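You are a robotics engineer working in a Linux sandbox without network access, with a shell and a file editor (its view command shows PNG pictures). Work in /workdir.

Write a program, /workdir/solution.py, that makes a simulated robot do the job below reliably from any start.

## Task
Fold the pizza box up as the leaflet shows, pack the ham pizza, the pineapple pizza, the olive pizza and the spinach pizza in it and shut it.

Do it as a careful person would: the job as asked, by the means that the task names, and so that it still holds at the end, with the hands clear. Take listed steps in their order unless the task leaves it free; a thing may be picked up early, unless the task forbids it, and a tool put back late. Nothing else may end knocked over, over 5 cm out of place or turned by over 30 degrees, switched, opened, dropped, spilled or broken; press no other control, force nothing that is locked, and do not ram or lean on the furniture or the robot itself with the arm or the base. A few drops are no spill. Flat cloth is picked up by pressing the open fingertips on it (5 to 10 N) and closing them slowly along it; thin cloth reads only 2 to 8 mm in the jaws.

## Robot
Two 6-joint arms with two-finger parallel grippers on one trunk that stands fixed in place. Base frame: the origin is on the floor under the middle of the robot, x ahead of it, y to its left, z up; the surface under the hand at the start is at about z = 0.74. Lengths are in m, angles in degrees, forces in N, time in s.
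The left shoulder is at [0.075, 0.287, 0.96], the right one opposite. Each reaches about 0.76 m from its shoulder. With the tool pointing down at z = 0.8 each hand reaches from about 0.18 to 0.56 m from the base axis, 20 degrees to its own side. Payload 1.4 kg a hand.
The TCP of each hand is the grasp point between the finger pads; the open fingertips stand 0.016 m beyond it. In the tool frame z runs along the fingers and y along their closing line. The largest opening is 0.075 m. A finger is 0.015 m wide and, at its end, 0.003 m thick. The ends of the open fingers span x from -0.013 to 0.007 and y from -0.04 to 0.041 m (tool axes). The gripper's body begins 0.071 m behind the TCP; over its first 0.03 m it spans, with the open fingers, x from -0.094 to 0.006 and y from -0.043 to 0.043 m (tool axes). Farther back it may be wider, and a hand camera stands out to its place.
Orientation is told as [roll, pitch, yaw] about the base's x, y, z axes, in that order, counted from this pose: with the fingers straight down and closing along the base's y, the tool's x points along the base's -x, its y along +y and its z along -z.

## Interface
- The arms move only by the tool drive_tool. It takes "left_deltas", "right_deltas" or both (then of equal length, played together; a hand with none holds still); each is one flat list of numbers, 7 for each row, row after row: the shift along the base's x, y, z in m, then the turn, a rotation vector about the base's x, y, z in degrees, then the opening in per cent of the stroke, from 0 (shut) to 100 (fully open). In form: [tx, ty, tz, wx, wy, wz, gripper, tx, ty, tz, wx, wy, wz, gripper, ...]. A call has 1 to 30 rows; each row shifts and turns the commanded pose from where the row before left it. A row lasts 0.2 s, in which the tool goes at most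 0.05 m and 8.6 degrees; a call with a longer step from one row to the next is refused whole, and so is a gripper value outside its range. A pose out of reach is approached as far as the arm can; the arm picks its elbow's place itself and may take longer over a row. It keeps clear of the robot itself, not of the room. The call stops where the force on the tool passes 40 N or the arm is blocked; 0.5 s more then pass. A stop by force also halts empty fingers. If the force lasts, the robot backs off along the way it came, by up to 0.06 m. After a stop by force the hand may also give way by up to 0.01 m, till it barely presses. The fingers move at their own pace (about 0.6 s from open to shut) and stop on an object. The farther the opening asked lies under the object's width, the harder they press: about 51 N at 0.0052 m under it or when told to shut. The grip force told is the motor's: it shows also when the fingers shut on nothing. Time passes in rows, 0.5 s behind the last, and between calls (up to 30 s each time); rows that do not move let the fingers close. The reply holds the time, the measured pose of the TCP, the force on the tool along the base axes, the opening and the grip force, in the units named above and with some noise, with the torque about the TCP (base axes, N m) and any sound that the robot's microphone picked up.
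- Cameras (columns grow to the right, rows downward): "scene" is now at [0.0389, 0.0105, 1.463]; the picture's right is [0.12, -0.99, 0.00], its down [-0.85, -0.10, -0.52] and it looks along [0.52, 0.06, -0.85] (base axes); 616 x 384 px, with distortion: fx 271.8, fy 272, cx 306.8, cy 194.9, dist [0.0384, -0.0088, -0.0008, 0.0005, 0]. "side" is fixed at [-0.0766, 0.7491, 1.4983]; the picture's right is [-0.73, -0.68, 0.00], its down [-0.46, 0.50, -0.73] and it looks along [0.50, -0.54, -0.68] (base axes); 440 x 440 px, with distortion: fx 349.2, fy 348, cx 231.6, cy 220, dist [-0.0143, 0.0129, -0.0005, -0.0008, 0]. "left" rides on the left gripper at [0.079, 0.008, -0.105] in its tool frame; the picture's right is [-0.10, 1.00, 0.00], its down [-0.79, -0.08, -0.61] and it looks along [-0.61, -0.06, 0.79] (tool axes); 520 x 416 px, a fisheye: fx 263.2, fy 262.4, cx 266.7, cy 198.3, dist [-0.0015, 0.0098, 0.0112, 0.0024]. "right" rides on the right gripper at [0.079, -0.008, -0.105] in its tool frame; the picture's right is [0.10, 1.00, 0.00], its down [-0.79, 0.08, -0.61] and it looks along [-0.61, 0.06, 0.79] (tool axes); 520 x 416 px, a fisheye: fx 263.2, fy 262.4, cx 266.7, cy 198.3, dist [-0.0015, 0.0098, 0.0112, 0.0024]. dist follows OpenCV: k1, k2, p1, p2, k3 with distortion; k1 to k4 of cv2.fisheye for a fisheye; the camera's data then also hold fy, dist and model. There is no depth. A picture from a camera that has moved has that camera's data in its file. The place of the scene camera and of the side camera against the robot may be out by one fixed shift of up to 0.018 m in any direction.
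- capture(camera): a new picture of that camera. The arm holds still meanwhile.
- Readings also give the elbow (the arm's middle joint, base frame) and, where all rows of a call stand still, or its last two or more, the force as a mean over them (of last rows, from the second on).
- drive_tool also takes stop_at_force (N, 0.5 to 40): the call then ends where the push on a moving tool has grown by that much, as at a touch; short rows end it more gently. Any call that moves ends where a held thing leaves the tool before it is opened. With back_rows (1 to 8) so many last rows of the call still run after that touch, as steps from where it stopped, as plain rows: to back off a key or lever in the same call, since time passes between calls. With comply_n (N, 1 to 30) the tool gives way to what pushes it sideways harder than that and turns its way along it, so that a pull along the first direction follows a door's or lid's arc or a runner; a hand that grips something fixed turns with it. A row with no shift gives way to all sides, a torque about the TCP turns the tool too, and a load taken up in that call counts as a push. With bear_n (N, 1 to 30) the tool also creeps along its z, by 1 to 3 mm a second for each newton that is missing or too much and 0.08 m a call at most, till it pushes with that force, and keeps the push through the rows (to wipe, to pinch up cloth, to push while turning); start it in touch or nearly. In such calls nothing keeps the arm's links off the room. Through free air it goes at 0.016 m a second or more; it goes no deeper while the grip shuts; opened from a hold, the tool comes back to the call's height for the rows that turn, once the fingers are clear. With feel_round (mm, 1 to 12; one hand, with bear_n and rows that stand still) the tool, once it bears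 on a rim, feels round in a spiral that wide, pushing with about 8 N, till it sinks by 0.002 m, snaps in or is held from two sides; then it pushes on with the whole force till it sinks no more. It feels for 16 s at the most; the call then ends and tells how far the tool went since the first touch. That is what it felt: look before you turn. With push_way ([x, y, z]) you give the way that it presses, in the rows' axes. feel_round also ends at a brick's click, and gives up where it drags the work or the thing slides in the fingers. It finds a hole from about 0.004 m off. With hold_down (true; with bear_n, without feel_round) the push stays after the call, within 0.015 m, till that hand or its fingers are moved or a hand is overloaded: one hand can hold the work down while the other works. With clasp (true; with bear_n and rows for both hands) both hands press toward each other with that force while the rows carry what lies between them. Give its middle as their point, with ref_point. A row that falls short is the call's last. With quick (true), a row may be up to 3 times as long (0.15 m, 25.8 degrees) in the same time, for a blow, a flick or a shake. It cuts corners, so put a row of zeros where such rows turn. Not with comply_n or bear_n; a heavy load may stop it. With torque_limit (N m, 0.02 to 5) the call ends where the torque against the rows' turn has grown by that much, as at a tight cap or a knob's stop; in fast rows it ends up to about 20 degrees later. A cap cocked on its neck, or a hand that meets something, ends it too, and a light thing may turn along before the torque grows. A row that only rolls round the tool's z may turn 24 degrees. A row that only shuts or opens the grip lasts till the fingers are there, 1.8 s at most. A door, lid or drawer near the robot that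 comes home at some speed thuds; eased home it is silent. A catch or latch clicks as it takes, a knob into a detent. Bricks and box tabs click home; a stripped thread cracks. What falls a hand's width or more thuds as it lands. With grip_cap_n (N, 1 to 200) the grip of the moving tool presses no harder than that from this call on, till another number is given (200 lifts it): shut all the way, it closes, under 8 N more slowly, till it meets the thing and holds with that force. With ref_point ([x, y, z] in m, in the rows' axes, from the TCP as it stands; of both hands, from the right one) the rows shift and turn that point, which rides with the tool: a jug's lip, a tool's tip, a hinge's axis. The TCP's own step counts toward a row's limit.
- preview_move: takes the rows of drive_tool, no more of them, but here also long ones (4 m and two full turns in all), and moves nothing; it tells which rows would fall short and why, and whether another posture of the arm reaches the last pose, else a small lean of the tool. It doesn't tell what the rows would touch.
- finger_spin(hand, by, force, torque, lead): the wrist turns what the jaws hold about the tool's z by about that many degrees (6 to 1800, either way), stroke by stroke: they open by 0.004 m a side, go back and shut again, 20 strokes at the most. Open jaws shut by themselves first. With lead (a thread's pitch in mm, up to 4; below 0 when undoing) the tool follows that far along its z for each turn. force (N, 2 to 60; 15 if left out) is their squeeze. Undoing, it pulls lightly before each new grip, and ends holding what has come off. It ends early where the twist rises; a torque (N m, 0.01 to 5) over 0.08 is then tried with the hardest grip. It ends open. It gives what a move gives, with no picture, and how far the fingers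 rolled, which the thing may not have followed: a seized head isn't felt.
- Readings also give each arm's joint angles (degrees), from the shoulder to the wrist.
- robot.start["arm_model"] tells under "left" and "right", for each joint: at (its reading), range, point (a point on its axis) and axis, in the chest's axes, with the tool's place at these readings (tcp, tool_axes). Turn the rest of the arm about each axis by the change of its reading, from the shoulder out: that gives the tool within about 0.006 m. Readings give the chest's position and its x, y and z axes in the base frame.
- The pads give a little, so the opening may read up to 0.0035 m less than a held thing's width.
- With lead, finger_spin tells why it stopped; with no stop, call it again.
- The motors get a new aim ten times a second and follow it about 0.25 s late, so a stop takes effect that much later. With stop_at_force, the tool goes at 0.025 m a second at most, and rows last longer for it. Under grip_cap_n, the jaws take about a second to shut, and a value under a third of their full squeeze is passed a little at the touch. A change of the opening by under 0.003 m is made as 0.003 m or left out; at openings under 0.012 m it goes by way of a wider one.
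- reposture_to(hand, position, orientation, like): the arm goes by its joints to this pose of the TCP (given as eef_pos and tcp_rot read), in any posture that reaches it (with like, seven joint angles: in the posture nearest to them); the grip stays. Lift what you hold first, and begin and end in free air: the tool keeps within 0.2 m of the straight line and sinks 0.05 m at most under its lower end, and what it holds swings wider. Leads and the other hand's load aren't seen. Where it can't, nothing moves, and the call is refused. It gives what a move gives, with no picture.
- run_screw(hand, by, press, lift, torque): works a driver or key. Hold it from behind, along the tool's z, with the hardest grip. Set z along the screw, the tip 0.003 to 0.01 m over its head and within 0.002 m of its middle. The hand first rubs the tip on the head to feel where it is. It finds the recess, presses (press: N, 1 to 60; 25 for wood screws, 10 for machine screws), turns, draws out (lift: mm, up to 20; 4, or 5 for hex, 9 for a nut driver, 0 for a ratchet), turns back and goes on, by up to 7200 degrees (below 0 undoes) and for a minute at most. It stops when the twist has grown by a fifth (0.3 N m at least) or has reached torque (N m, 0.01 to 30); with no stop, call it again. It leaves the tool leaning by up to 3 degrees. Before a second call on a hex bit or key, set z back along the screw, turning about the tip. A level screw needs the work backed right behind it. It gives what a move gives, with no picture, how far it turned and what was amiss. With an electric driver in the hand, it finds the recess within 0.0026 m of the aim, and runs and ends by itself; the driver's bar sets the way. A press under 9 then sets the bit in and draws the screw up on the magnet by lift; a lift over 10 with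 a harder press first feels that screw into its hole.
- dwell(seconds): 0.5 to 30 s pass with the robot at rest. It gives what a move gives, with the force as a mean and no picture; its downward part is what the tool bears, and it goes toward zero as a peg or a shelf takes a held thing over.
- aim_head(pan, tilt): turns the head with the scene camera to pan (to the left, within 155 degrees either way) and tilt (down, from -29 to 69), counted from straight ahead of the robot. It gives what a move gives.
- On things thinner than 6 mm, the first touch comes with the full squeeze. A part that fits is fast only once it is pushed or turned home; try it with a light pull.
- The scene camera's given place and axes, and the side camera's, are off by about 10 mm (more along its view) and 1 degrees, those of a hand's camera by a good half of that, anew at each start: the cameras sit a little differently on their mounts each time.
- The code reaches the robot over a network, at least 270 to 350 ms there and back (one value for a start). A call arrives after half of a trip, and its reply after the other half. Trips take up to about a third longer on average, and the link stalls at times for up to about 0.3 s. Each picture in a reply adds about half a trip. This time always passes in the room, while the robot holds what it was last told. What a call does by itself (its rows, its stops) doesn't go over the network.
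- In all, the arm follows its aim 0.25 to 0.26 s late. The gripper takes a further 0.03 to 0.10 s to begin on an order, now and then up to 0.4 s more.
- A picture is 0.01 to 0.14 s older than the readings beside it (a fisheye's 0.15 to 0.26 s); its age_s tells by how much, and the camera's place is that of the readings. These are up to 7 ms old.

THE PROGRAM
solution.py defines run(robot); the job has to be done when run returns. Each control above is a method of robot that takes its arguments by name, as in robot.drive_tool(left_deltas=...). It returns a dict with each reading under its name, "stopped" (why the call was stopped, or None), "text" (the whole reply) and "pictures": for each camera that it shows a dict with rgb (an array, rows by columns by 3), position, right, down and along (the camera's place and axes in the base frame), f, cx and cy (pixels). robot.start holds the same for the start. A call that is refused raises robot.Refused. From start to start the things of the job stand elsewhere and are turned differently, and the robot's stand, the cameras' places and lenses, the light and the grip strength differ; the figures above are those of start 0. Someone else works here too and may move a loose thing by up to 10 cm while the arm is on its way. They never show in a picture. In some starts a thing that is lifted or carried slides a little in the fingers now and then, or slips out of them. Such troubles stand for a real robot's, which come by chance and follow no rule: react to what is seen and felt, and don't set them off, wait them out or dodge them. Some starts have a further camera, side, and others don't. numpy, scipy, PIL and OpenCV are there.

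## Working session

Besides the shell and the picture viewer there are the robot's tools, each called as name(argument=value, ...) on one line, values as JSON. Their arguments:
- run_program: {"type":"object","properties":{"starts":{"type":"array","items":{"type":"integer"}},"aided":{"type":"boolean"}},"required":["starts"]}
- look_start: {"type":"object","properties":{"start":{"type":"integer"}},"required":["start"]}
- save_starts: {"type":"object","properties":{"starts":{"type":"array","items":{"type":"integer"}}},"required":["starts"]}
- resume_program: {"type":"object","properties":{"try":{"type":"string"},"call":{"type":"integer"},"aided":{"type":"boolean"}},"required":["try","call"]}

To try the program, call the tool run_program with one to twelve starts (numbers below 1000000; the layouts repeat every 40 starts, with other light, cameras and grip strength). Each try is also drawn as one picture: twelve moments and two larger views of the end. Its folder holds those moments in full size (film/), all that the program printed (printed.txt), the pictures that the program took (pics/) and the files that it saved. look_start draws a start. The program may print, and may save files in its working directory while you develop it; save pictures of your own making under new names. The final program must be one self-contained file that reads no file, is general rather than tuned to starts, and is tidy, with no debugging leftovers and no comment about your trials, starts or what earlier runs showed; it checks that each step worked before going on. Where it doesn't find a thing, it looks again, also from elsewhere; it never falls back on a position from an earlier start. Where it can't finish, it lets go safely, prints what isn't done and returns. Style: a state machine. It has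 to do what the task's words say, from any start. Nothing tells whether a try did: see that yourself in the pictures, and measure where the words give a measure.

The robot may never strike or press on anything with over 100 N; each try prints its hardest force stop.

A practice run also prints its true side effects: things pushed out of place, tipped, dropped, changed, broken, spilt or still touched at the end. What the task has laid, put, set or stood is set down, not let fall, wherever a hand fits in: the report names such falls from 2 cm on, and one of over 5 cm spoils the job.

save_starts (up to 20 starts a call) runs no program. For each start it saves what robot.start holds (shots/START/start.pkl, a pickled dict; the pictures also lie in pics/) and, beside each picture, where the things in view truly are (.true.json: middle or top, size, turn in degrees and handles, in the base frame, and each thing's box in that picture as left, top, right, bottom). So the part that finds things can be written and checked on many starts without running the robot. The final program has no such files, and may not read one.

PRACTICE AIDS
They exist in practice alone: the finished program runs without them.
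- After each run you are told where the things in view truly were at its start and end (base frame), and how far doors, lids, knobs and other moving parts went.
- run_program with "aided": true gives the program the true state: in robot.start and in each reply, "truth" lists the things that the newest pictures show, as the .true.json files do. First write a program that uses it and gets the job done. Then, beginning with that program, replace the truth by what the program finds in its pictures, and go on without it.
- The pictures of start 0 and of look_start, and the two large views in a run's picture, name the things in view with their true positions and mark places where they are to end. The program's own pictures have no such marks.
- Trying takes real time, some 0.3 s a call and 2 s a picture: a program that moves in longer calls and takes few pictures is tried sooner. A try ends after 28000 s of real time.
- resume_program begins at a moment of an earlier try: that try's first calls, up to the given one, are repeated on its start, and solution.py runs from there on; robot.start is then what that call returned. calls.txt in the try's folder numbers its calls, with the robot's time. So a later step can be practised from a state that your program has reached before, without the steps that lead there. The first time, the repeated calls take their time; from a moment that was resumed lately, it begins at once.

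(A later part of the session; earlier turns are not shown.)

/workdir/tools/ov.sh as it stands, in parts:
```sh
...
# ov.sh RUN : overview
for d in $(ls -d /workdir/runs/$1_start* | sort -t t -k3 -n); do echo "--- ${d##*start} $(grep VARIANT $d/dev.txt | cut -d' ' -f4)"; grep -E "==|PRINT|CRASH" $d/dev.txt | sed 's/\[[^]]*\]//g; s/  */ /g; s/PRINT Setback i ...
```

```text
truly, at the start (base frame, m): pizza box middle [0.368, 0.163, 0.741], turned -99.0 degrees; ham pizza middle [0.482, -0.213, 0.759], turned -81.0 degrees; pizza box inside top [0.37, 0.162, 0.743], turned -99.0 degrees; pineapple pizza middle [0.468, -0.124, 0.759], turned -11.0 degrees; olive pizza middle [0.393, -0.227, 0.759], turned 59.0 degrees; spinach pizza middle [0.379, -0.138, 0.759], turned 129.0 degrees; pizza box right side middle [0.349, 0.046, 0.741], turned to 0.0 degrees (shut 90.0, open 0.0); pizza box right front ear middle [0.236, 0.064, 0.741], turned to -0.0 degrees (shut 90.0, open 0.0); pizza box front wall middle [0.256, 0.18, 0.741], turned to -0.0 degrees (shut 90.0, open 0.0); pizza box wall top middle [0.229, 0.185, 0.741], turned to -0.0 degrees (shut 90.0, open 0.0); pizza box inner wall middle [0.202, 0.189, 0.741], turned to -0.0 degrees (shut 90.0, open 0.0); pizza box right back ear middle [0.461, 0.029, 0.741], turned to 0.0 degrees (shut 90.0, open 0.0); pizza box back wall middle [0.48, 0.145, 0.741], turned to -0.0 degrees (shut 90.0, open 0.0); pizza box left side middle [0.386, 0.279, 0.741], turned to 0.0 degrees (shut 90.0, open 0.0); pizza box left front ear middle [0.273, 0.297, 0.741], turned to -0.0 degrees (shut 90.0, open 0.0); pizza box left back ear middle [0.498, 0.262, 0.741], turned to 0.0 degrees (shut 90.0, open 0.0)
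truly, at the end (base frame, m): pizza box middle [0.289, 0.01, 0.741], turned -51.0 degrees; ham pizza middle [0.286, -0.03, 0.752], turned -41.0 degrees; pizza box inside top [0.29, 0.011, 0.743], turned -51.0 degrees; pineapple pizza middle [0.242, 0.02, 0.752], turned 30.0 degrees; olive pizza middle [0.341, 0.012, 0.752], turned 98.0 degrees; spinach pizza middle [0.3, 0.065, 0.752], turned 143.0 degrees; pizza box left back ear middle [0.313, 0.116, 0.766], turned to 90.4 degrees (shut 90.0, open 0.0); napkin middle [0.586, -0.448, 0.759], its own corners [[0.569, -0.526, 0.741], [0.507, -0.428, 0.741], [0.677, -0.351, 0.741], [0.71, -0.529, 0.741]], 32% lying open; pizza box left lid wing middle [0.236, 0.082, 0.77], turned to 90.9 degrees (shut 90.0, open 0.0); small beech board middle [0.43, -0.176, 0.745], turned -81.0 degrees; pizza box left side middle [0.23, 0.084, 0.766], turned to 89.6 degrees (shut 90.0, open 0.0); pizza box right front ear middle [0.262, -0.094, 0.766], turned to 89.6 degrees (shut 90.0, open 0.0)
truly, parts that move: pizza box right side turns from 90 (shut) to 0 (open) degrees: 0 at the start, 0 to 140.3 on the way, 89.6 at the end; pizza box right front ear turns from 90 (shut) to 0 (open) degrees: -0 at the start, -8.9 to 140.8 on the way, 89.6 at the end; pizza box front wall turns from 90 (shut) to 0 (open) degrees: -0 at the start, -0.6 to 91.1 on the way, 89.4 at the end; pizza box wall top turns from 90 (shut) to 0 (open) degrees: -0 at the start, -0.1 to 86.8 on the way, 85.8 at the end; pizza box inner wall turns from 90 (shut) to 0 (open) degrees: -0 at the start, -0.2 to 133.9 on the way, 93.4 at the end; pizza box right back ear turns from 90 (shut) to 0 (open) degrees: 0 at the start, -9.2 to 156.1 on the way, 90.3 at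 the end; pizza box back wall turns from 90 (shut) to 0 (open) degrees: -0 at the start, -1.2 to 37.6 on the way, 33.9 at the end; pizza box left side turns from 90 (shut) to 0 (open) degrees: 0 at the start, 0 to 143.4 on the way, 89.6 at the end

start 76: the program ran to its end; ended at 2435 s after 1007 calls; force stops 0; side effects: none; picture: runs/080_start76/film.png
truly, at the start (base frame, m): pizza box middle [0.351, 0.161, 0.741], turned -98.0 degrees; ham pizza middle [0.473, -0.14, 0.759], turned -95.0 degrees; pizza box inside top [0.352, 0.16, 0.743], turned -98.0 degrees; pineapple pizza middle [0.48, -0.051, 0.759], turned -25.0 degrees; olive pizza middle [0.384, -0.133, 0.759], turned 45.0 degrees; spinach pizza middle [0.391, -0.043, 0.759], turned 115.0 degrees; pizza box right side middle [0.334, 0.044, 0.741], turned to 0.0 degrees (shut 90.0, open 0.0); pizza box front wall middle [0.239, 0.177, 0.741], turned to -0.0 degrees (shut 90.0, open 0.0); pizza box right front ear middle [0.22, 0.06, 0.741], turned to -0.0 degrees (shut 90.0, open 0.0); pizza box wall top middle [0.212, 0.181, 0.741], turned to -0.0 degrees (shut 90.0, open 0.0); pizza box inner wall middle [0.185, 0.184, 0.741], turned to 0.0 degrees (shut 90.0, open 0.0); pizza box back wall middle [0.463, 0.144, 0.741], turned to -0.0 degrees (shut 90.0, open 0.0); pizza box right back ear middle [0.446, 0.028, 0.741], turned to 0.0 degrees (shut 90.0, open 0.0); pizza box left side middle [0.368, 0.277, 0.741], turned to 0.0 degrees (shut 90.0, open 0.0); pizza box left front ear middle [0.254, 0.294, 0.741], turned to -0.0 degrees (shut 90.0, open 0.0); pizza box left back ear middle [0.479, 0.261, 0.741], turned to 0.0 degrees (shut 90.0, open 0.0)
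truly, at the end (base frame, m): pizza box middle [0.328, 0.138, 0.741], turned -68.0 degrees; ham pizza middle [0.311, 0.097, 0.752], turned -56.0 degrees; pizza box inside top [0.33, 0.138, 0.743], turned -68.0 degrees; pineapple pizza middle [0.288, 0.162, 0.752], turned 15.0 degrees; olive pizza middle [0.373, 0.123, 0.752], turned 67.0 degrees; spinach pizza middle [0.348, 0.18, 0.752], turned 155.0 degrees; pizza box left lid wing middle [0.298, 0.222, 0.774], turned to 90.9 degrees (shut 90.0, open 0.0); pizza box left side middle [0.293, 0.225, 0.766], turned to 89.4 degrees (shut 90.0, open 0.0); box leaflet middle [0.513, 0.595, 0.873], turned -74.0 degrees; pizza box left back ear middle [0.383, 0.232, 0.766], turned to 90.1 degrees (shut 90.0, open 0.0); pizza box left front ear middle [0.224, 0.166, 0.766], turned to 89.6 degrees (shut 90.0, open 0.0); napkin middle [0.536, -0.398, 0.759], its own corners [[0.519, -0.476, 0.741], [0.457, -0.378, 0.741], [0.628, -0.301, 0.741], [0.66, -0.479, 0.741]], 32% lying open; pizza box lid middle [0.335, 0.14, 0.792], turned to 90.9 degrees (shut 90.0, open 0.0); pizza box back wall middle [0.412, 0.171, 0.766], turned to 87.3 degrees (shut 90.0, open 0.0); pizza box wall top middle [0.248, 0.106, 0.79], turned to 86.9 degrees (shut 90.0, open 0.0); pizza box lid flap middle [0.256, 0.109, 0.775], turned to 88.3 degrees (shut 90.0, open 0.0)
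truly, parts that move: pizza box right side turns from 90 (shut) to 0 (open) degrees: 0 at the start, 0 to 141.7 on the way, 89.4 at the end; pizza box front wall turns from 90 (shut) to 0 (open) degrees: -0 at the start, -0.4 to 90.7 on the way, 89.4 at the end; pizza box right front ear turns from 90 (shut) to 0 (open) degrees: -0 at the start, -11.8 to 141 on the way, 89.6 at the end; pizza box wall top turns from 90 (shut) to 0 (open) degrees: -0 at the start, -0.1 to 89.5 on the way, 86.9 at the end; pizza box inner wall turns from 90 (shut) to 0 (open) degrees: 0 at the start, -0.1 to 136.5 on the way, 92.2 at the end; pizza box back wall turns from 90 (shut) to 0 (open) degrees: -0 at the start, -1.4 to 87.3 on the way, 87.3 at the end; pizza box right back ear turns from 90 (shut) to 0 (open) degrees: 0 at the start, -12 to 155.9 on the way, 89.8 at the end; pizza box left side turns from 90 (shut) to 0 (open) degrees: 0 at the start, 0 to 142.3 on the way, 89.4 at the end

start 78: the program ran to its end; ended at 2294 s after 943 calls; force stops 2, the hardest at 40 N; side effects: none; picture: runs/080_start78/film.png
truly, at the start (base frame, m): pizza box middle [0.353, 0.233, 0.741], turned -105.0 degrees; ham pizza middle [0.467, -0.027, 0.759], turned 77.0 degrees; pizza box inside top [0.354, 0.233, 0.743], turned -105.0 degrees; pineapple pizza middle [0.446, -0.114, 0.759], turned 147.0 degrees; olive pizza middle [0.555, -0.048, 0.759], turned -143.0 degrees; spinach pizza middle [0.534, -0.135, 0.759], turned -73.0 degrees; pizza box right side middle [0.323, 0.119, 0.741], turned to 0.0 degrees (shut 90.0, open 0.0); pizza box right front ear middle [0.212, 0.148, 0.741], turned to -0.0 degrees (shut 90.0, open 0.0); pizza box front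 wall middle [0.243, 0.262, 0.741], turned to -0.0 degrees (shut 90.0, open 0.0); pizza box wall top middle [0.217, 0.269, 0.741], turned to -0.0 degrees (shut 90.0, open 0.0); pizza box inner wall middle [0.191, 0.276, 0.741], turned to -0.0 degrees (shut 90.0, open 0.0); pizza box right back ear middle [0.432, 0.091, 0.741], turned to 0.0 degrees (shut 90.0, open 0.0); pizza box back wall middle [0.462, 0.205, 0.741], turned to -0.0 degrees (shut 90.0, open 0.0); pizza box left side middle [0.383, 0.348, 0.741], turned to 0.0 degrees (shut 90.0, open 0.0); pizza box left front ear middle [0.271, 0.377, 0.741], turned to -0.0 degrees (shut 90.0, open 0.0); pizza box left back ear middle [0.492, 0.319, 0.741], turned to 0.0 degrees (shut 90.0, open 0.0)
truly, at the end (base frame, m): pizza box middle [0.333, 0.109, 0.741], turned -55.0 degrees; ham pizza middle [0.347, 0.159, 0.752], turned 110.0 degrees; pizza box inside top [0.334, 0.11, 0.743], turned -55.0 degrees; pineapple pizza middle [0.286, 0.124, 0.752], turned -178.0 degrees; olive pizza middle [0.389, 0.103, 0.752], turned -109.0 degrees; spinach pizza middle [0.327, 0.064, 0.752], turned -37.0 degrees; pizza box left lid wing middle [0.285, 0.185, 0.773], turned to 90.1 degrees (shut 90.0, open 0.0); pizza box left side middle [0.279, 0.187, 0.766], turned to 89.4 degrees (shut 90.0, open 0.0); pizza box left back ear middle [0.365, 0.213, 0.766], turned to 89.7 degrees (shut 90.0, open 0.0); pizza box left front ear middle [0.225, 0.114, 0.766], turned to 89.6 degrees (shut 90.0, open 0.0); pizza box lid middle [0.338, 0.113, 0.791], turned to 91.5 degrees (shut 90.0, open 0.0); pizza box back wall middle [0.407, 0.16, 0.766], turned to 87.4 degrees (shut 90.0, open 0.0); napkin middle [0.586, -0.348, 0.759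], its own corners [[0.569, -0.426, 0.741], [0.507, -0.328, 0.741], [0.678, -0.251, 0.741], [0.71, -0.429, 0.741]], 32% lying open
truly, parts that move: pizza box right side turns from 90 (shut) to 0 (open) degrees: 0 at the start, 0 to 142.2 on the way, 89.5 at the end; pizza box right front ear turns from 90 (shut) to 0 (open) degrees: -0 at the start, -12.9 to 136 on the way, 89.6 at the end; pizza box front wall turns from 90 (shut) to 0 (open) degrees: -0 at the start, -0.3 to 90.6 on the way, 89.4 at the end; pizza box wall top turns from 90 (shut) to 0 (open) degrees: -0 at the start, -0.1 to 87.6 on the way, 85 at the end; pizza box inner wall turns from 90 (shut) to 0 (open) degrees: -0 at the start, -0.3 to 125.9 on the way, 94.1 at the end; pizza box right back ear turns from 90 (shut) to 0 (open) degrees: 0 at the start, -13.2 to 155.8 on the way, 90.1 at the end; pizza box back wall turns from 90 (shut) to 0 (open) degrees: -0 at the start, -1.5 to 87.4 on the way, 87.4 at the end; pizza box left side turns from 90 (shut) to 0 (open) degrees: 0 at the start, 0 to 143.9 on the way, 89.4 at the end

start 80: the program ran to its end; ended at 2068 s after 855 calls; force stops 1, the hardest at 40 N; side effects: none; picture: runs/080_start80/film.png
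truly, at the start (base frame, m): pizza box middle [0.373, 0.142, 0.741], turned -92.0 degrees; ham pizza middle [0.41, -0.065, 0.759], turned 70.0 degrees; pizza box inside top [0.374, 0.142, 0.743], turned -92.0 degrees; pineapple pizza middle [0.379, -0.15, 0.759], turned 140.0 degrees; olive pizza middle [0.494, -0.096, 0.759], turned -150.0 degrees; spinach pizza middle [0.463, -0.181, 0.759], turned -80.0 degrees; small beech board middle [0.437, -0.123, 0.745], turned 70.0 degrees; pizza box front wall middle [0.26, 0.146, 0.741], turned to -0.0 degrees (shut 90.0, open 0.0); pizza box wall top middle [0.232, 0.147, 0.741], turned to -0.0 degrees (shut 90.0, open 0.0); pizza box inner wall middle [0.205, 0.148, 0.741], turned to 0.0 degrees (shut 90.0, open 0.0); pizza box right front ear middle [0.254, 0.028, 0.741], turned to -0.0 degrees (shut 90.0, open 0.0); pizza box right side middle [0.369, 0.024, 0.741], turned to 0.0 degrees (shut 90.0, open 0.0); pizza box left front ear middle [0.262, 0.264, 0.741], turned to -0.0 degrees (shut 90.0, open 0.0); pizza box right back ear middle [0.482, 0.021, 0.741], turned to 0.0 degrees (shut 90.0, open 0.0); pizza box left side middle [0.376, 0.261, 0.741], turned to 0.0 degrees (shut 90.0, open 0.0); napkin middle [0.536, -0.398, 0.759], its own corners [[0.519, -0.476, 0.741], [0.457, -0.378, 0.741], [0.627, -0.301, 0.741], [0.66, -0.479, 0.741]], 32% lying open
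truly, at the end (base frame, m): pizza box middle [0.327, 0.1, 0.741], turned -69.0 degrees; ham pizza middle [0.35, 0.145, 0.752], turned 92.0 degrees; pizza box inside top [0.329, 0.1, 0.743], turned -69.0 degrees; pineapple pizza middle [0.373, 0.081, 0.752], turned 163.0 degrees; olive pizza middle [0.285, 0.124, 0.752], turned -130.0 degrees; spinach pizza middle [0.311, 0.054, 0.752], turned -57.0 degrees; pizza box left side middle [0.294, 0.188, 0.766], turned to 89.6 degrees (shut 90.0, open 0.0); pizza box left lid wing middle [0.299, 0.184, 0.771], turned to 91.8 degrees (shut 90.0, open 0.0); pizza box left back ear middle [0.383, 0.193, 0.766], turned to 91.6 degrees (shut 90.0, open 0.0); napkin middle [0.536, -0.398, 0.759], its own corners [[0.519, -0.476, 0.741], [0.457, -0.378, 0.741], [0.627, -0.301, 0.741], [0.66, -0.479, 0.741]], 32% lying open; pizza box left front ear middle [0.224, 0.13, 0.766], turned to 89.6 degrees (shut 90.0, open 0.0); pizza box lid middle [0.333, 0.102, 0.79], turned to 92.2 degrees (shut 90.0, open 0.0); pizza box back wall middle [0.411, 0.131, 0.766], turned to 87.6 degrees (shut 90.0, open 0.0); box leaflet middle [0.638, 0.548, 0.873], turned -75.0 degrees; pizza box wall top middle [0.246, 0.069, 0.79], turned to 87.6 degrees (shut 90.0, open 0.0); pizza box lid flap middle [0.254, 0.072, 0.77], turned to 87.4 degrees (shut 90.0, open 0.0)
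truly, parts that move: pizza box front wall turns from 90 (shut) to 0 (open) degrees: -0 at the start, -1 to 90.6 on the way, 89.4 at the end; pizza box wall top turns from 90 (shut) to 0 (open) degrees: -0 at the start, -0 to 89.5 on the way, 87.6 at the end; pizza box inner wall turns from 90 (shut) to 0 (open) degrees: 0 at the start, 0 to 122.7 on the way, 91.5 at the end; pizza box right front ear turns from 90 (shut) to 0 (open) degrees: -0 at the start, -13.6 to 141.7 on the way, 89.6 at the end; pizza box right side turns from 90 (shut) to 0 (open) degrees: 0 at the start, 0 to 142.6 on the way, 89.6 at the end; pizza box left front ear turns from 90 (shut) to 0 (open) degrees: -0 at the start, -13.5 to 147.1 on the way, 89.6 at the end; pizza box right back ear turns from 90 (shut) to 0 (open) degrees: 0 at the start, -13.9 to 156.2 on the way, 91.9 at the end; pizza box left side turns from 90 (shut) to 0 (open) degrees: 0 at the start, 0 to 142.5 on the way, 89.6 at the end

start 84: the program ran to its end; ended at 2184 s after 896 calls; force stops 1, the hardest at 40 N; side effects: none; picture: runs/080_start84/film.png
truly, at the start (base frame, m): pizza box middle [0.371, 0.069, 0.741], turned -98.0 degrees; ham pizza middle [0.463, -0.282, 0.759], turned -96.0 degrees; pizza box inside top [0.373, 0.069, 0.743], turned -98.0 degrees; pineapple pizza middle [0.472, -0.192, 0.759], turned -26.0 degrees; olive pizza middle [0.374, -0.273, 0.759], turned 44.0 degrees; spinach pizza middle [0.382, -0.184, 0.759], turned 114.0 degrees; pizza box front wall middle [0.259, 0.086, 0.741], turned to -0.0 degrees (shut 90.0, open 0.0); pizza box wall top middle [0.232, 0.09, 0.741], turned to -0.0 degrees (shut 90.0, open 0.0); pizza box inner wall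 middle [0.205, 0.094, 0.741], turned to -0.0 degrees (shut 90.0, open 0.0); pizza box right front ear middle [0.24, -0.03, 0.741], turned to -0.0 degrees (shut 90.0, open 0.0); pizza box right side middle [0.354, -0.047, 0.741], turned to 0.0 degrees (shut 90.0, open 0.0); pizza box left front ear middle [0.275, 0.203, 0.741], turned to -0.0 degrees (shut 90.0, open 0.0); small beech board middle [0.423, -0.233, 0.745], turned -96.0 degrees; pizza box left side middle [0.389, 0.186, 0.741], turned to 0.0 degrees (shut 90.0, open 0.0); pizza box back wall middle [0.483, 0.053, 0.741], turned to -0.0 degrees (shut 90.0, open 0.0); pizza box right back ear middle [0.465, -0.064, 0.741], turned to 0.0 degrees (shut 90.0, open 0.0)
truly, at the end (base frame, m): pizza box middle [0.338, 0.01, 0.741], turned -59.0 degrees; ham pizza middle [0.328, -0.032, 0.752], turned -65.0 degrees; pizza box inside top [0.339, 0.011, 0.743], turned -59.0 degrees; pineapple pizza middle [0.292, 0.028, 0.752], turned 5.0 degrees; olive pizza middle [0.391, -0.001, 0.752], turned 75.0 degrees; spinach pizza middle [0.347, 0.057, 0.752], turned 147.0 degrees; small beech board middle [0.423, -0.233, 0.745], turned -96.0 degrees; napkin middle [0.586, -0.498, 0.759], its own corners [[0.569, -0.576, 0.741], [0.507, -0.478, 0.741], [0.677, -0.401, 0.741], [0.71, -0.579, 0.741]], 32% lying open; box leaflet middle [0.64, 0.469, 0.873], turned -82.0 degrees; pizza box left lid wing middle [0.295, 0.088, 0.773], turned to 90.7 degrees (shut 90.0, open 0.0); pizza box left back ear middle [0.376, 0.112, 0.766], turned to 91.7 degrees (shut 90.0, open 0.0); pizza box left side middle [0.289, 0.091, 0.766], turned to 89.5 degrees (shut 90.0, open 0.0); pizza box right front ear middle [0.298, -0.09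, 0.766], turned to 89.6 degrees (shut 90.0, open 0.0)
truly, parts that move: pizza box front wall turns from 90 (shut) to 0 (open) degrees: -0 at the start, -0.2 to 90.6 on the way, 89.5 at the end; pizza box wall top turns from 90 (shut) to 0 (open) degrees: -0 at the start, -0.1 to 81.9 on the way, 79.2 at the end; pizza box inner wall turns from 90 (shut) to 0 (open) degrees: -0 at the start, -0 to 137.5 on the way, 99.8 at the end; pizza box right front ear turns from 90 (shut) to 0 (open) degrees: -0 at the start, -10.9 to 138 on the way, 89.6 at the end; pizza box right side turns from 90 (shut) to 0 (open) degrees: 0 at the start, 0 to 141.3 on the way, 89.5 at the end; pizza box left front ear turns from 90 (shut) to 0 (open) degrees: -0 at the start, -16.4 to 145.2 on the way, 89.6 at the end; pizza box left side turns from 90 (shut) to 0 (open) degrees: 0 at the start, 0 to 143.4 on the way, 89.5 at the end; pizza box back wall turns from 90 (shut) to 0 (open) degrees: -0 at the start, -1.7 to 37.5 on the way, 36.2 at the end

start 100: the program ran to its end; ended at 2505 s after 1034 calls; force stops 1, the hardest at 40 N; side effects: none; picture: runs/080_start100/film.png
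truly, at the start (base frame, m): pizza box middle [0.394, 0.307, 0.741], turned -98.0 degrees; ham pizza middle [0.514, 0.022, 0.759], turned 7.0 degrees; pizza box inside top [0.396, 0.307, 0.743], turned -98.0 degrees; pineapple pizza middle [0.425, 0.011, 0.759], turned 77.0 degrees; olive pizza middle [0.525, -0.067, 0.759], turned 147.0 degrees; spinach pizza middle [0.436, -0.078, 0.759], turned -143.0 degrees; pizza box front wall middle [0.282, 0.324, 0.741], turned to -0.0 degrees (shut 90.0, open 0.0); pizza box wall top middle [0.255, 0.328, 0.741], turned to -0.0 degrees (shut 90.0, open 0.0); pizza box right front ear middle [0.264, 0.207, 0.741], turned to -0.0 degrees (shut 90.0, open 0.0); pizza box inner wall middle [0.228, 0.332, 0.741], turned to 0.0 degrees (shut 90.0, open 0.0); pizza box right side middle [0.377, 0.191, 0.741], turned to 0.0 degrees (shut 90.0, open 0.0); pizza box left front ear middle [0.298, 0.441, 0.741], turned to -0.0 degrees (shut 90.0, open 0.0); pizza box left side middle [0.411, 0.424, 0.741], turned to 0.0 degrees (shut 90.0, open 0.0); pizza box back wall middle [0.506, 0.291, 0.741], turned to -0.0 degrees (shut 90.0, open 0.0); pizza box right back ear middle [0.489, 0.174, 0.741], turned to 0.0 degrees (shut 90.0, open 0.0); pizza box left back ear middle [0.523, 0.408, 0.741], turned to 0.0 degrees (shut 90.0, open 0.0)
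truly, at the end (base frame, m): pizza box middle [0.313, 0.133, 0.741], turned -60.0 degrees; ham pizza middle [0.27, 0.152, 0.752], turned 37.0 degrees; pizza box inside top [0.315, 0.134, 0.743], turned -60.0 degrees; pineapple pizza middle [0.334, 0.186, 0.752], turned 56.0 degrees; olive pizza middle [0.307, 0.092, 0.752], turned 176.0 degrees; spinach pizza middle [0.365, 0.123, 0.752], turned -114.0 degrees; pizza box left lid wing middle [0.272, 0.213, 0.772], turned to 90.5 degrees (shut 90.0, open 0.0); pizza box left side middle [0.266, 0.215, 0.766], turned to 89.4 degrees (shut 90.0, open 0.0); pizza box left back ear middle [0.354, 0.234, 0.766], turned to 90.1 degrees (shut 90.0, open 0.0); pizza box left front ear middle [0.206, 0.147, 0.766], turned to 89.6 degrees (shut 90.0, open 0.0); pizza box lid middle [0.319, 0.137, 0.791], turned to 91.7 degrees (shut 90.0, open 0.0); pizza box back wall middle [0.391, 0.178, 0.766], turned to 87.4 degrees (shut 90.0, open 0.0); pizza box wall top middle [0.239, 0.091, 0.79], turned to 85.9 degrees (shut 90.0, open 0.0); pizza box lid flap middle [0.246, 0.095, 0.773], turned to 87.8 degrees (shut 90.0, open 0.0); box leaflet middle [0.593, 0.651, 0.873], turned -90.0 degrees; pizza box inner wall middle [0.242, 0.093, 0.766], turned to 93.3 degrees (shut 90.0, open 0.0)
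truly, parts that move: pizza box front wall turns from 90 (shut) to 0 (open) degrees: -0 at the start, -0.5 to 90.9 on the way, 89.4 at the end; pizza box wall top turns from 90 (shut) to 0 (open) degrees: -0 at the start, -0 to 87.7 on the way, 85.9 at the end; pizza box right front ear turns from 90 (shut) to 0 (open) degrees: -0 at the start, -15 to 136.2 on the way, 89.6 at the end; pizza box inner wall turns from 90 (shut) to 0 (open) degrees: 0 at the start, 0 to 135.5 on the way, 93.3 at the end; pizza box right side turns from 90 (shut) to 0 (open) degrees: 0 at the start, 0 to 143.2 on the way, 89.4 at the end; pizza box left front ear turns from 90 (shut) to 0 (open) degrees: -0 at the start, -12.2 to 145.2 on the way, 89.6 at the end; pizza box left side turns from 90 (shut) to 0 (open) degrees: 0 at the start, 0 to 141.9 on the way, 89.4 at the end; pizza box back wall turns from 90 (shut) to 0 (open) degrees: -0 at the start, -1.7 to 87.4 on the way, 87.4 at the end

start 102: the program ran to its end; ended at 2518 s after 1071 calls; force stops 11, the hardest at 42 N; side effects: pizza box on the floor; picture: runs/080_start102/film.png
truly, at the start (base frame, m): pizza box middle [0.36, 0.226, 0.741], turned -84.0 degrees; ham pizza middle [0.358, -0.09, 0.759], turned -180.0 degrees; pizza box inside top [0.362, 0.226, 0.743], turned -84.0 degrees; pineapple pizza middle [0.448, -0.09, 0.759], turned -110.0 degrees; olive pizza middle [0.358, 0.0, 0.759], turned -40.0 degrees; spinach pizza middle [0.448, 0.0, 0.759], turned 30.0 degrees; small beech board middle [0.403, -0.045, 0.745], turned -180.0 degrees; pizza box front wall middle [0.248, 0.214, 0.741], turned to -0.0 degrees (shut 90.0, open 0.0); pizza box wall top middle [0.22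, 0.211, 0.741], turned to -0.0 degrees (shut 90.0, open 0.0); pizza box right front ear middle [0.258, 0.096, 0.741], turned to -0.0 degrees (shut 90.0, open 0.0); pizza box left side middle [0.348, 0.343, 0.741], turned to 0.0 degrees (shut 90.0, open 0.0); pizza box inner wall middle [0.194, 0.208, 0.741], turned to -0.0 degrees (shut 90.0, open 0.0); pizza box left front ear middle [0.234, 0.331, 0.741], turned to -0.0 degrees (shut 90.0, open 0.0); pizza box right side middle [0.372, 0.108, 0.741], turned to 0.0 degrees (shut 90.0, open 0.0); pizza box back wall middle [0.473, 0.237, 0.741], turned to -0.0 degrees (shut 90.0, open 0.0); pizza box left back ear middle [0.46, 0.354, 0.741], turned to 0.0 degrees (shut 90.0, open 0.0)
truly, at the end (base frame, m): pizza box middle [0.074, 0.524, 0.095], turned 32.0 degrees; ham pizza middle [0.023, 0.584, 0.075], turned 89.0 degrees; pineapple pizza middle [0.061, 0.522, 0.028], turned 119.0 degrees; olive pizza middle [0.032, 0.565, 0.028], turned 124.0 degrees; spinach pizza middle [0.076, 0.464, 0.028], turned 94.0 degrees; box leaflet middle [0.583, 0.597, 0.873], turned -90.0 degrees; napkin middle [0.586, -0.348, 0.759], its own corners [[0.569, -0.426, 0.741], [0.507, -0.328, 0.741], [0.678, -0.251, 0.741], [0.71, -0.429, 0.741]], 32% lying open
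truly, parts that move: pizza box front wall turns from 90 (shut) to 0 (open) degrees: -0 at the start, -0.5 to 91.3 on the way, 89.4 at the end; pizza box wall top turns from 90 (shut) to 0 (open) degrees: -0 at the start, -0.1 to 90.1 on the way, 87.9 at the end; pizza box right front ear turns from 90 (shut) to 0 (open) degrees: -0 at the start, -11.5 to 140.7 on the way, 89.6 at the end; pizza box left side turns from 90 (shut) to 0 (open) degrees: 0 at the start, 0 to 142.9 on the way, 89 at the end; pizza box inner wall turns from 90 (shut) to 0 (open) degrees: -0 at the start, -0 to 138.7 on the way, 91.3 at the end; pizza box left front ear turns from 90 (shut) to 0 (open) degrees: -0 at the start, -14.3 to 145.9 on the way, 89.6 at the end; pizza box right side turns from 90 (shut) to 0 (open) degrees: 0 at the start, 0 to 141.6 on the way, 89 at the end; pizza box back wall turns from 90 (shut) to 0 (open) degrees: -0 at the start, -2 to 16.2 on the way, 15.6 at the end

start 108: the program ran to its end; ended at 2150 s after 882 calls; force stops 0; side effects: none; picture: runs/080_start108/film.png
truly, at the start (base frame, m): pizza box middle [0.43, 0.242, 0.741], turned -102.0 degrees; ham pizza middle [0.436, 0.0, 0.759], turned 79.0 degrees; pizza box inside top [0.431, 0.241, 0.743], turned -102.0 degrees; pineapple pizza middle [0.418, -0.088, 0.759], turned 149.0 degrees; olive pizza middle [0.524, -0.017, 0.759], turned -141.0 degrees; spinach pizza middle [0.507, -0.105, 0.759], turned -71.0 degrees; pizza box front wall middle [0.319, 0.266, 0.741], turned to -0.0 degrees (shut 90.0, open 0.0); pizza box right front ear middle [0.293, 0.151, 0.741], turned to -0.0 degrees (shut 90.0, open 0.0); pizza box wall top middle [0.292, 0.271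, 0.741], turned to -0.0 degrees (shut 90.0, open 0.0); pizza box inner wall middle [0.266, 0.277, 0.741], turned to 0.0 degrees (shut 90.0, open 0.0); pizza box right side middle [0.405, 0.126, 0.741], turned to 0.0 degrees (shut 90.0, open 0.0); pizza box left front ear middle [0.342, 0.381, 0.741], turned to -0.0 degrees (shut 90.0, open 0.0); pizza box left side middle [0.455, 0.357, 0.741], turned to 0.0 degrees (shut 90.0, open 0.0); pizza box back wall middle [0.54, 0.218, 0.741], turned to -0.0 degrees (shut 90.0, open 0.0); pizza box right back ear middle [0.515, 0.103, 0.741], turned to 0.0 degrees (shut 90.0, open 0.0); pizza box left back ear middle [0.565, 0.333, 0.741], turned to 0.0 degrees (shut 90.0, open 0.0)
truly, at the end (base frame, m): pizza box middle [0.316, 0.139, 0.741], turned -55.0 degrees; ham pizza middle [0.321, 0.183, 0.752], turned 113.0 degrees; pizza box inside top [0.317, 0.14, 0.743], turned -55.0 degrees; pineapple pizza middle [0.267, 0.15, 0.752], turned -176.0 degrees; olive pizza middle [0.363, 0.129, 0.752], turned -106.0 degrees; spinach pizza middle [0.307, 0.096, 0.752], turned -36.0 degrees; pizza box left lid wing middle [0.267, 0.213, 0.773], turned to 91.1 degrees (shut 90.0, open 0.0); pizza box left side middle [0.261, 0.216, 0.766], turned to 89.5 degrees (shut 90.0, open 0.0); pizza box left back ear middle [0.346, 0.243, 0.766], turned to 90.7 degrees (shut 90.0, open 0.0); pizza box lid middle [0.321, 0.143, 0.791], turned to 91.2 degrees (shut 90.0, open 0.0); pizza box back wall middle [0.389, 0.191, 0.766], turned to 87.4 degrees (shut 90.0, open 0.0); pizza box left front ear middle [0.208, 0.142, 0.766], turned to 89.6 degrees (shut 90.0, open 0.0); pizza box wall top middle [0.245, 0.089, 0.79], turned to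 80.4 degrees (shut 90.0, open 0.0); pizza box lid flap middle [0.252, 0.094, 0.774], turned to 88.2 degrees (shut 90.0, open 0.0); pizza box inner wall middle [0.249, 0.091, 0.767], turned to 98.6 degrees (shut 90.0, open 0.0); pizza box front wall middle [0.243, 0.087, 0.766], turned to 89.5 degrees (shut 90.0, open 0.0)
truly, parts that move: pizza box front wall turns from 90 (shut) to 0 (open) degrees: -0 at the start, -2.3 to 90.6 on the way, 89.5 at the end; pizza box right front ear turns from 90 (shut) to 0 (open) degrees: -0 at the start, -17.6 to 141.4 on the way, 89.6 at the end; pizza box wall top turns from 90 (shut) to 0 (open) degrees: -0 at the start, -0.1 to 81.4 on the way, 80.4 at the end; pizza box inner wall turns from 90 (shut) to 0 (open) degrees: 0 at the start, -0.1 to 129.8 on the way, 98.6 at the end; pizza box right side turns from 90 (shut) to 0 (open) degrees: 0 at the start, 0 to 143.9 on the way, 89.5 at the end; pizza box left front ear turns from 90 (shut) to 0 (open) degrees: -0 at the start, -12.5 to 150.2 on the way, 89.6 at the end; pizza box left side turns from 90 (shut) to 0 (open) degrees: 0 at the start, 0 to 142 on the way, 89.5 at the end; pizza box back wall turns from 90 (shut) to 0 (open) degrees: -0 at the start, -1.9 to 87.4 on the way, 87.4 at the end

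start 107: the program ran to its end; ended at 1968 s after 834 calls; force stops 1, the hardest at 40 N; side effects: none; picture: runs/080_start107/film.png
truly, at the start (base frame, m): pizza box middle [0.392, 0.043, 0.741], turned -78.0 degrees; ham pizza middle [0.436, -0.268, 0.759], turned -159.0 degrees; pizza box inside top [0.394, 0.043, 0.743], turned -78.0 degrees; pineapple pizza middle [0.52, -0.235, 0.759], turned -89.0 degrees; olive pizza middle [0.403, -0.184, 0.759], turned -19.0 degrees; spinach pizza middle [0.487, -0.151, 0.759], turned 51.0 degrees; pizza box front wall middle [0.281, 0.02, 0.741], turned to -0.0 degrees (shut 90.0, open 0.0); pizza box wall top middle [0.254, 0.014, 0.741], turned to -0.0 degrees (shut 90.0, open 0.0); pizza box left front ear middle [0.256, 0.135, 0.741], turned to -0.0 degrees (shut 90.0, open 0.0); pizza box left side middle [0.368, 0.159, 0.741], turned to 0.0 degrees (shut 90.0, open 0.0); pizza box inner wall middle [0.228, 0.009, 0.741], turned to 0.0 degrees (shut 90.0, open 0.0); pizza box right front ear middle [0.303, -0.096, 0.741], turned to -0.0 degrees (shut 90.0, open 0.0); small beech board middle [0.461, -0.21, 0.745], turned -159.0 degrees; pizza box right side middle [0.416, -0.073, 0.741], turned to 0.0 degrees (shut 90.0, open 0.0); pizza box back wall middle [0.503, 0.066, 0.741], turned to -0.0 degrees (shut 90.0, open 0.0); pizza box left back ear middle [0.479, 0.181, 0.741], turned to 0.0 degrees (shut 90.0, open 0.0)
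truly, at the end (base frame, m): pizza box middle [0.174, 0.056, 0.742], turned -67.0 degrees; ham pizza middle [0.436, -0.268, 0.759], turned -159.0 degrees; pizza box inside top [0.176, 0.057, 0.743], turned -67.0 degrees; pineapple pizza middle [0.52, -0.235, 0.759], turned -89.0 degrees; olive pizza middle [0.403, -0.184, 0.759], turned -19.0 degrees; spinach pizza middle [0.487, -0.151, 0.759], turned 51.0 degrees; pizza box left lid wing middle [0.349, 0.222, 0.76], turned to 100.7 degrees (shut 90.0, open 0.0); napkin middle [0.536, -0.498, 0.759], its own corners [[0.519, -0.576, 0.741], [0.457, -0.478, 0.741], [0.627, -0.401, 0.741], [0.66, -0.579, 0.741]], 32% lying open; pizza box left back ear middle [0.226, 0.15, 0.766], turned to 93.2 degrees (shut 90.0, open 0.0); pizza box left side middle [0.138, 0.143, 0.766], turned to 89.5 degrees (shut 90.0, open 0.0); small beech board middle [0.461, -0.21, 0.745], turned -159.0 degrees; box leaflet middle [0.62, 0.469, 0.873], turned -80.0 degrees; pizza box lid middle [0.379, 0.141, 0.741], turned to 0.0 degrees (shut 90.0, open 0.0); pizza box lid flap middle [0.462, 0.175, 0.76], turned to 71.7 degrees (shut 90.0, open 0.0); pizza box back wall middle [0.279, 0.099, 0.742], turned to -0.0 degrees (shut 90.0, open 0.0)
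truly, parts that move: pizza box front wall turns from 90 (shut) to 0 (open) degrees: -0 at the start, -0.3 to 91.4 on the way, 89.4 at the end; pizza box wall top turns from 90 (shut) to 0 (open) degrees: -0 at the start, -0 to 108.3 on the way, 92.9 at the end; pizza box left front ear turns from 90 (shut) to 0 (open) degrees: -0 at the start, -12.6 to 144.7 on the way, 89.6 at the end; pizza box left side turns from 90 (shut) to 0 (open) degrees: 0 at the start, 0 to 142.1 on the way, 89.5 at the end; pizza box inner wall turns from 90 (shut) to 0 (open) degrees: 0 at the start, -0.1 to 105.6 on the way, 86.3 at the end; pizza box right front ear turns from 90 (shut) to 0 (open) degrees: -0 at the start, -11.5 to 140.8 on the way, 89.6 at the end; pizza box right side turns from 90 (shut) to 0 (open) degrees: 0 at the start, 0 to 141.6 on the way, 89.5 at the end; pizza box back wall turns from 90 (shut) to 0 (open) degrees: -0 at the start, -1 to 1.1 on the way, -0 at the end
```

```bash
cd /workdir
for s in 70 71 72 75 76 78 80 84 100 102 107 108; do echo "$s $(grep -h ' == ' runs/080_start$s/dev.txt | awk '{printf "%s ", $4}')"; done; grep -H 'PRINT\|CRASH' runs/080_*/dev.txt | grep -v 'folded, packed' | sed 's#runs/080_start##; s#/dev.txt:# #; s/PRINT Setback in//' | cut -c1-170
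```

```text
70 41s 340s 377s 810s 1012s 1129s 1224s 1727s 1809s 1957s 2092s 
71 43s 301s 361s 734s 940s 1091s 1184s 1696s 1782s 1936s 2254s 
72 43s 278s 316s 722s 931s 1045s 1182s 1696s 1780s 1933s 2087s 
75 38s 288s 345s 747s 954s 1100s 1200s 1689s 1771s 1931s 2220s 
76 39s 419s 483s 869s 1130s 1218s 1335s 2024s 2107s 2266s 2435s 
78 39s 266s 330s 799s 1056s 1202s 1328s 1872s 1956s 2127s 2294s 
80 45s 285s 323s 713s 958s 1096s 1242s 1705s 1787s 1944s 2067s 
84 46s 347s 379s 782s 991s 1119s 1220s 1723s 1845s 2001s 2183s 
100 39s 269s 335s 765s 969s 1088s 1359s 1971s 2054s 2207s 2503s 
102 40s 330s 391s 780s 1013s 1146s 1364s 1932s 2013s 2217s 
107 43s 391s 428s 824s 1087s 1180s 1326s 1871s 
108 39s 325s 384s 789s 1094s 1182s 1307s 1764s 1846s 2015s 2150s 
100 501  locking the inner wall over the ears: stopped in row 3 (right hand): the arm was blocked (hand on something outside); the commanded pose is now the measured one
100 676  folding up the wings and the flap of the lid: the left wing does not stay up
100 992  shutting the lid: the lid does not stay shut
102 535  locking the inner wall over the ears: stopped in row 3 (right hand): the arm was blocked (hand on something outside); the commanded pose is now the measured one
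102 750  folding up the wings and the flap of the lid: the right wing does not stay up
102 1041  shutting the lid: the left hand falls short
102 1067  shutting the lid: the lid is not where it should be
107 799  raising the back wall: the left hand falls short
107 810  raising the back wall: the left hand falls short
107 820  raising the back wall: the left hand falls short
107 831  raising the back wall: the left hand falls short
71 871  shutting the lid: the lid does not stay shut
75 853  shutting the lid: the lid does not stay shut
84 739  raising the back wall: stopped in row 5 (right hand): the force on the tool passed its limit at 40 N (the readings are from after the stop); the commanded pose is
```

View /workdir/runs/080_start102/film.png

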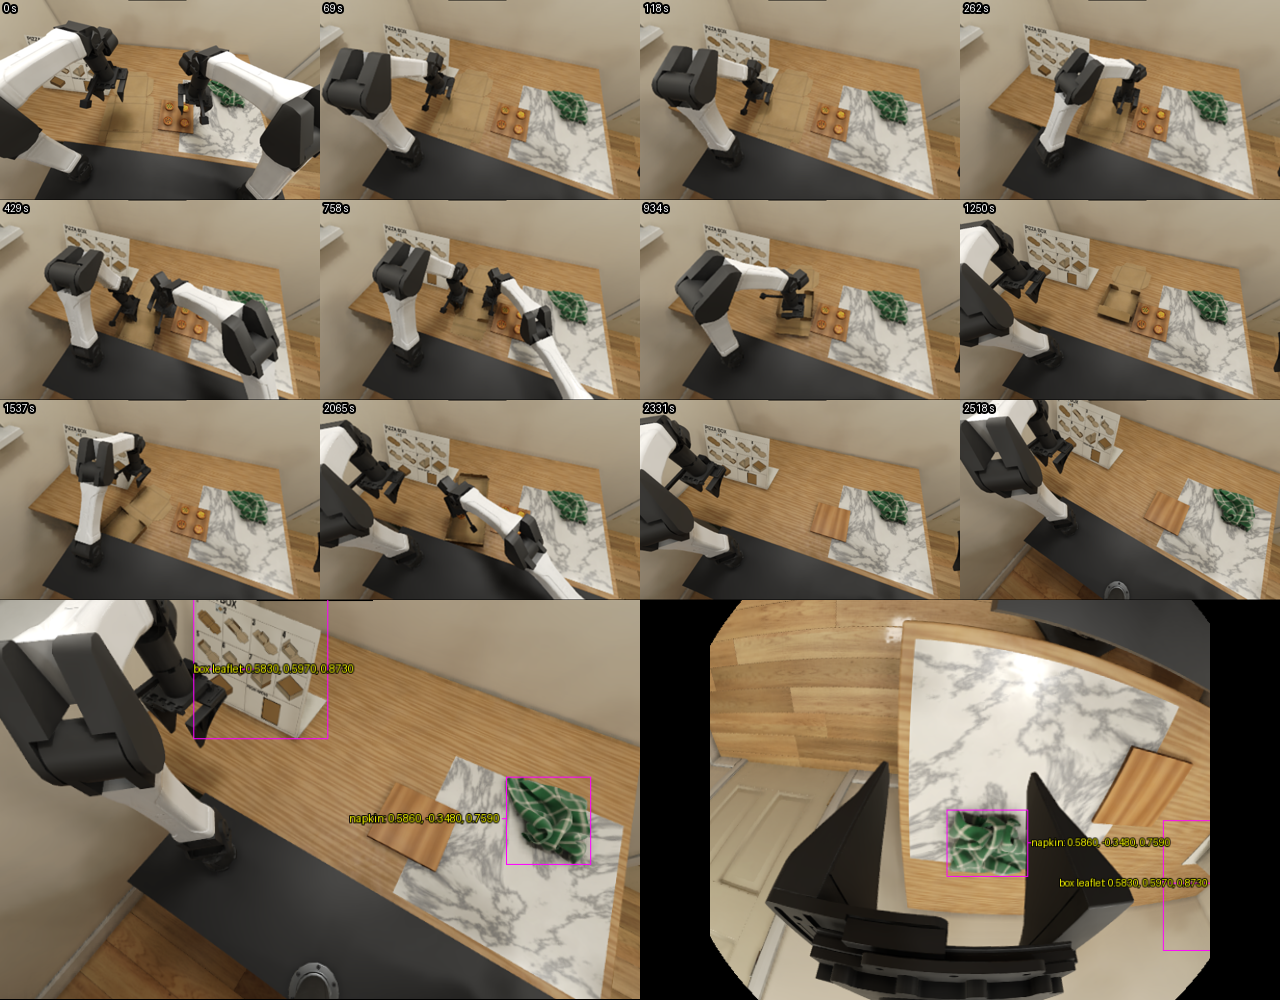

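```bash
cd /workdir; awk '/== LID_EDGES/{f=1} f' runs/080_start102/dev.txt | grep -v 'CHECKPOINT' | cut -c1-175 | grep -n '' | sed -n '1,24p' | cut -d: -f2-; echo ...; awk '/== PACK/{f=1} f' runs/080_start102/dev.txt | grep -v 'CHECKPOINT' | cut -c1-200 | head -36
```

```text
865 == LID_EDGES 1932s [177 80 40] lw=89 rw=99 flap=82
866 CARRY [360. 160.  10.] [200.   90.5  22. ]
867 go L[208 38 107] e[0 -1 0] F[-3 5 0] w74/0 |  
869 SEE 869 left  sh 0.94 err [16.  -6.2 -1.5] rw+4 0.1s
870 go L[210 71 77] e[-1 1 0] F[-2 3 1] w40/0 |  
871 do L[209 74 20] e[-2 4 -2] F[0 -1 -3] w40/0 |  
872 do L[209 67 24] e[4 -4 2] F[0 -1 3] w2/26 | 185 81 41 
873 do L[221 67 32] e[7 -4 10] F[7 0 -1] w2/25 | 347 170 12 
874 do L[221 68 91] e[8 -3 4] F[2 1 3] w26/0 |  
875 go L[209 42 95] e[-3 1 -12] F[-11 3 -1] w75/0 |  
877 SEE 877 left  sh 0.89 err [ 29.6 -12.3  -2.1] rw+4 0.3s
877 ARRANGE BackWall  0 room -64
878 go L[92 -6 186] e[-4 5 -9] F[1 -1 5] w75/0 |  
880 SEE 880 left back wall sh 0.91 0.87 a=2 err [ 31.2 -14.3  -2.1] lw+16 rw+7 0.4s
881 go R[-28 -106 83] e[-1 -1 1] F[6 5 -2] w0/46 |  
882 do R[-14 -72 13] e[1 -4 1] F[5 5 -2] w0/46 |  
883 do R[-13 -63 7] e[1 1 4] F[5 6 -3] w0/46 |  
884 do R[-16 -65 3] e[-2 -1 0] F[-2 0 -16] w0/46 |  
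885 go L[224 74 29] e[-52 16 -58] F[3 0 0] w40/0 |  
886 do L[251 67 -18] e[-25 9 -37] F[-6 1 2] w40/0 |  
889 do L[108 63 131] e[-13 27 -22] F[3 -7 -1] w3/14 | 320 167 25 lid=50 lw=78 flap=75
890 do L[175 65 120] e[-28 1 -20] F[10 -2 3] w4/13 | 343 159 14 lid=40 lw=82
891 do L[152 71 183] e[3 -2 8] F[-6 1 -1] w30/0 | 345 157 13 bw=15
892 do R[-22 -86 89] e[3 9 2] F[-6 -4 0] w0/46 | 345 159 13 
...
1005 == PACK 2217s [325 173 12] 
1006 CARRY [340. 180.  20.] [35. 94. 28.]
1007 go R[-215 -601 243] e[0 0 3] F[-4 3 -3] w75/0 |  
1008 go L[49 49 111] e[-2 3 -2] F[0 -1 -3] w75/0 |  
1010 SEE 1010 left  sh 0.91 err [ 18.9 -13.7  -2.4] lid-3 0.2s
1011 go L[51 79 81] e[-3 3 -2] F[0 2 -4] w40/0 |  
1012 do L[51 78 25] e[-3 3 -3] F[1 0 -3] w40/0 |  
1013 do L[50 77 27] e[-1 1 -1] F[-3 1 4] w2/25 | 327 173 11 
1014 do L[49 76 28] e[-1 -1 0] F[-4 3 4] w2/26 | 322 191 21 
1015 do L[62 70 98] e[13 -7 5] F[1 0 3] w26/0 |  
1016 go L[49 49 111] e[1 2 -2] F[4 -6 1] w75/0 |  
1018 SEE 1018 left  sh 0.89 err [ 19.2 -12.9  -2.1] lid-3 0.5s
1018 ARRANGE Lid  2 room 14
1019 go R[-36 -249 99] e[-1 1 -1] F[5 1 0] w75/0 |  
1022 go L[-57 -14 206] e[0 2 1] F[-1 -1 3] w75/0 |  
1024 SEE 1021 right back wall sh 0.95 0.94 a=19/16 err [ 19.2 -12.   -2.5] bw+3 lid-4 14.3s
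1025 go R[-45 -123 113] e[1 -2 -1] F[7 3 0] w0/41 |  
1026 do R[-46 -96 58] e[-1 -1 -1] F[-1 1 -2] w0/41 |  
1027 do R[-46 -97 46] e[-1 -1 2] F[-1 1 -3] w0/40 |  
1028 do R[-45 -98 42] e[0 -2 -2] F[3 2 -12] w0/41 |  
1029 go L[305 -29 156] e[0 2 14] F[-5 2 -2] w75/0 |  
1030 do L[302 -28 82] e[-3 3 -15] F[-10 5 0] w75/0 |  
1031 do L[60 -20 185] e[47 -2 56] F[-3 -5 -16] w75/0 |  lid=72
1032 do R[-41 -160 111] e[7 2 0] F[1 0 3] w0/41 |  
1033 go R[-35 -249 100] e[1 -1 0] F[-8 -1 1] w75/0 |  
1035 SEE 1035 right lid sh 0.72 0.59 a=36 err [ 16.9 -10.2  -2.9] bw+75 lid-37 rw+5 0.9s
1036 do L[61 -19 181] e[62 -5 69] F[-5 -5 -18] w75/0 | 323 189 20 
1038 SEE 1038 right lid sh 0.90 0.93 a=54 err [15.9 -5.3 -2.6] iw+3 bw+41 lid-19 rw+6 1.9s
1039 !! ed as far as the arm can: row 4 (row 4: the arm would meet the robot's body; short by 0.005 m and 2.0 degrees)
1039 do L[62 -16 177] e[76 -13 108] F[-4 -5 -31] w66/10 | 323 183 21 lid=75 flap=80
1040 !! ed as far as the arm can: row 1 (row 1: the arm would meet the robot's body; short by 0.038 m and 7.0 degrees)
1041 do L[33 -14 173] e[-78 23 -72] F[-2 1 -3] w75/0 | 248 172 22 
1041 PRINT Setback in shutting the lid: the left hand falls short
1041 SETBACK ls=89 rs=89 lfe=90 rfe=90 lbe=93 rbe=88 fw=89 wt=88 iw=91 bw=16 lid=76 lw=82 rw=99 flap=80
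1042 !! stopped in row 15 (left hand): the force on the tool passed its limit at 42 N (the reading
1043 go L[-159 -126 254] e[-17 -19 14] F[-1 -1 3] w75/0 | 74 524 122 lbe=99 rbe=93 lid=56 lw=85
```

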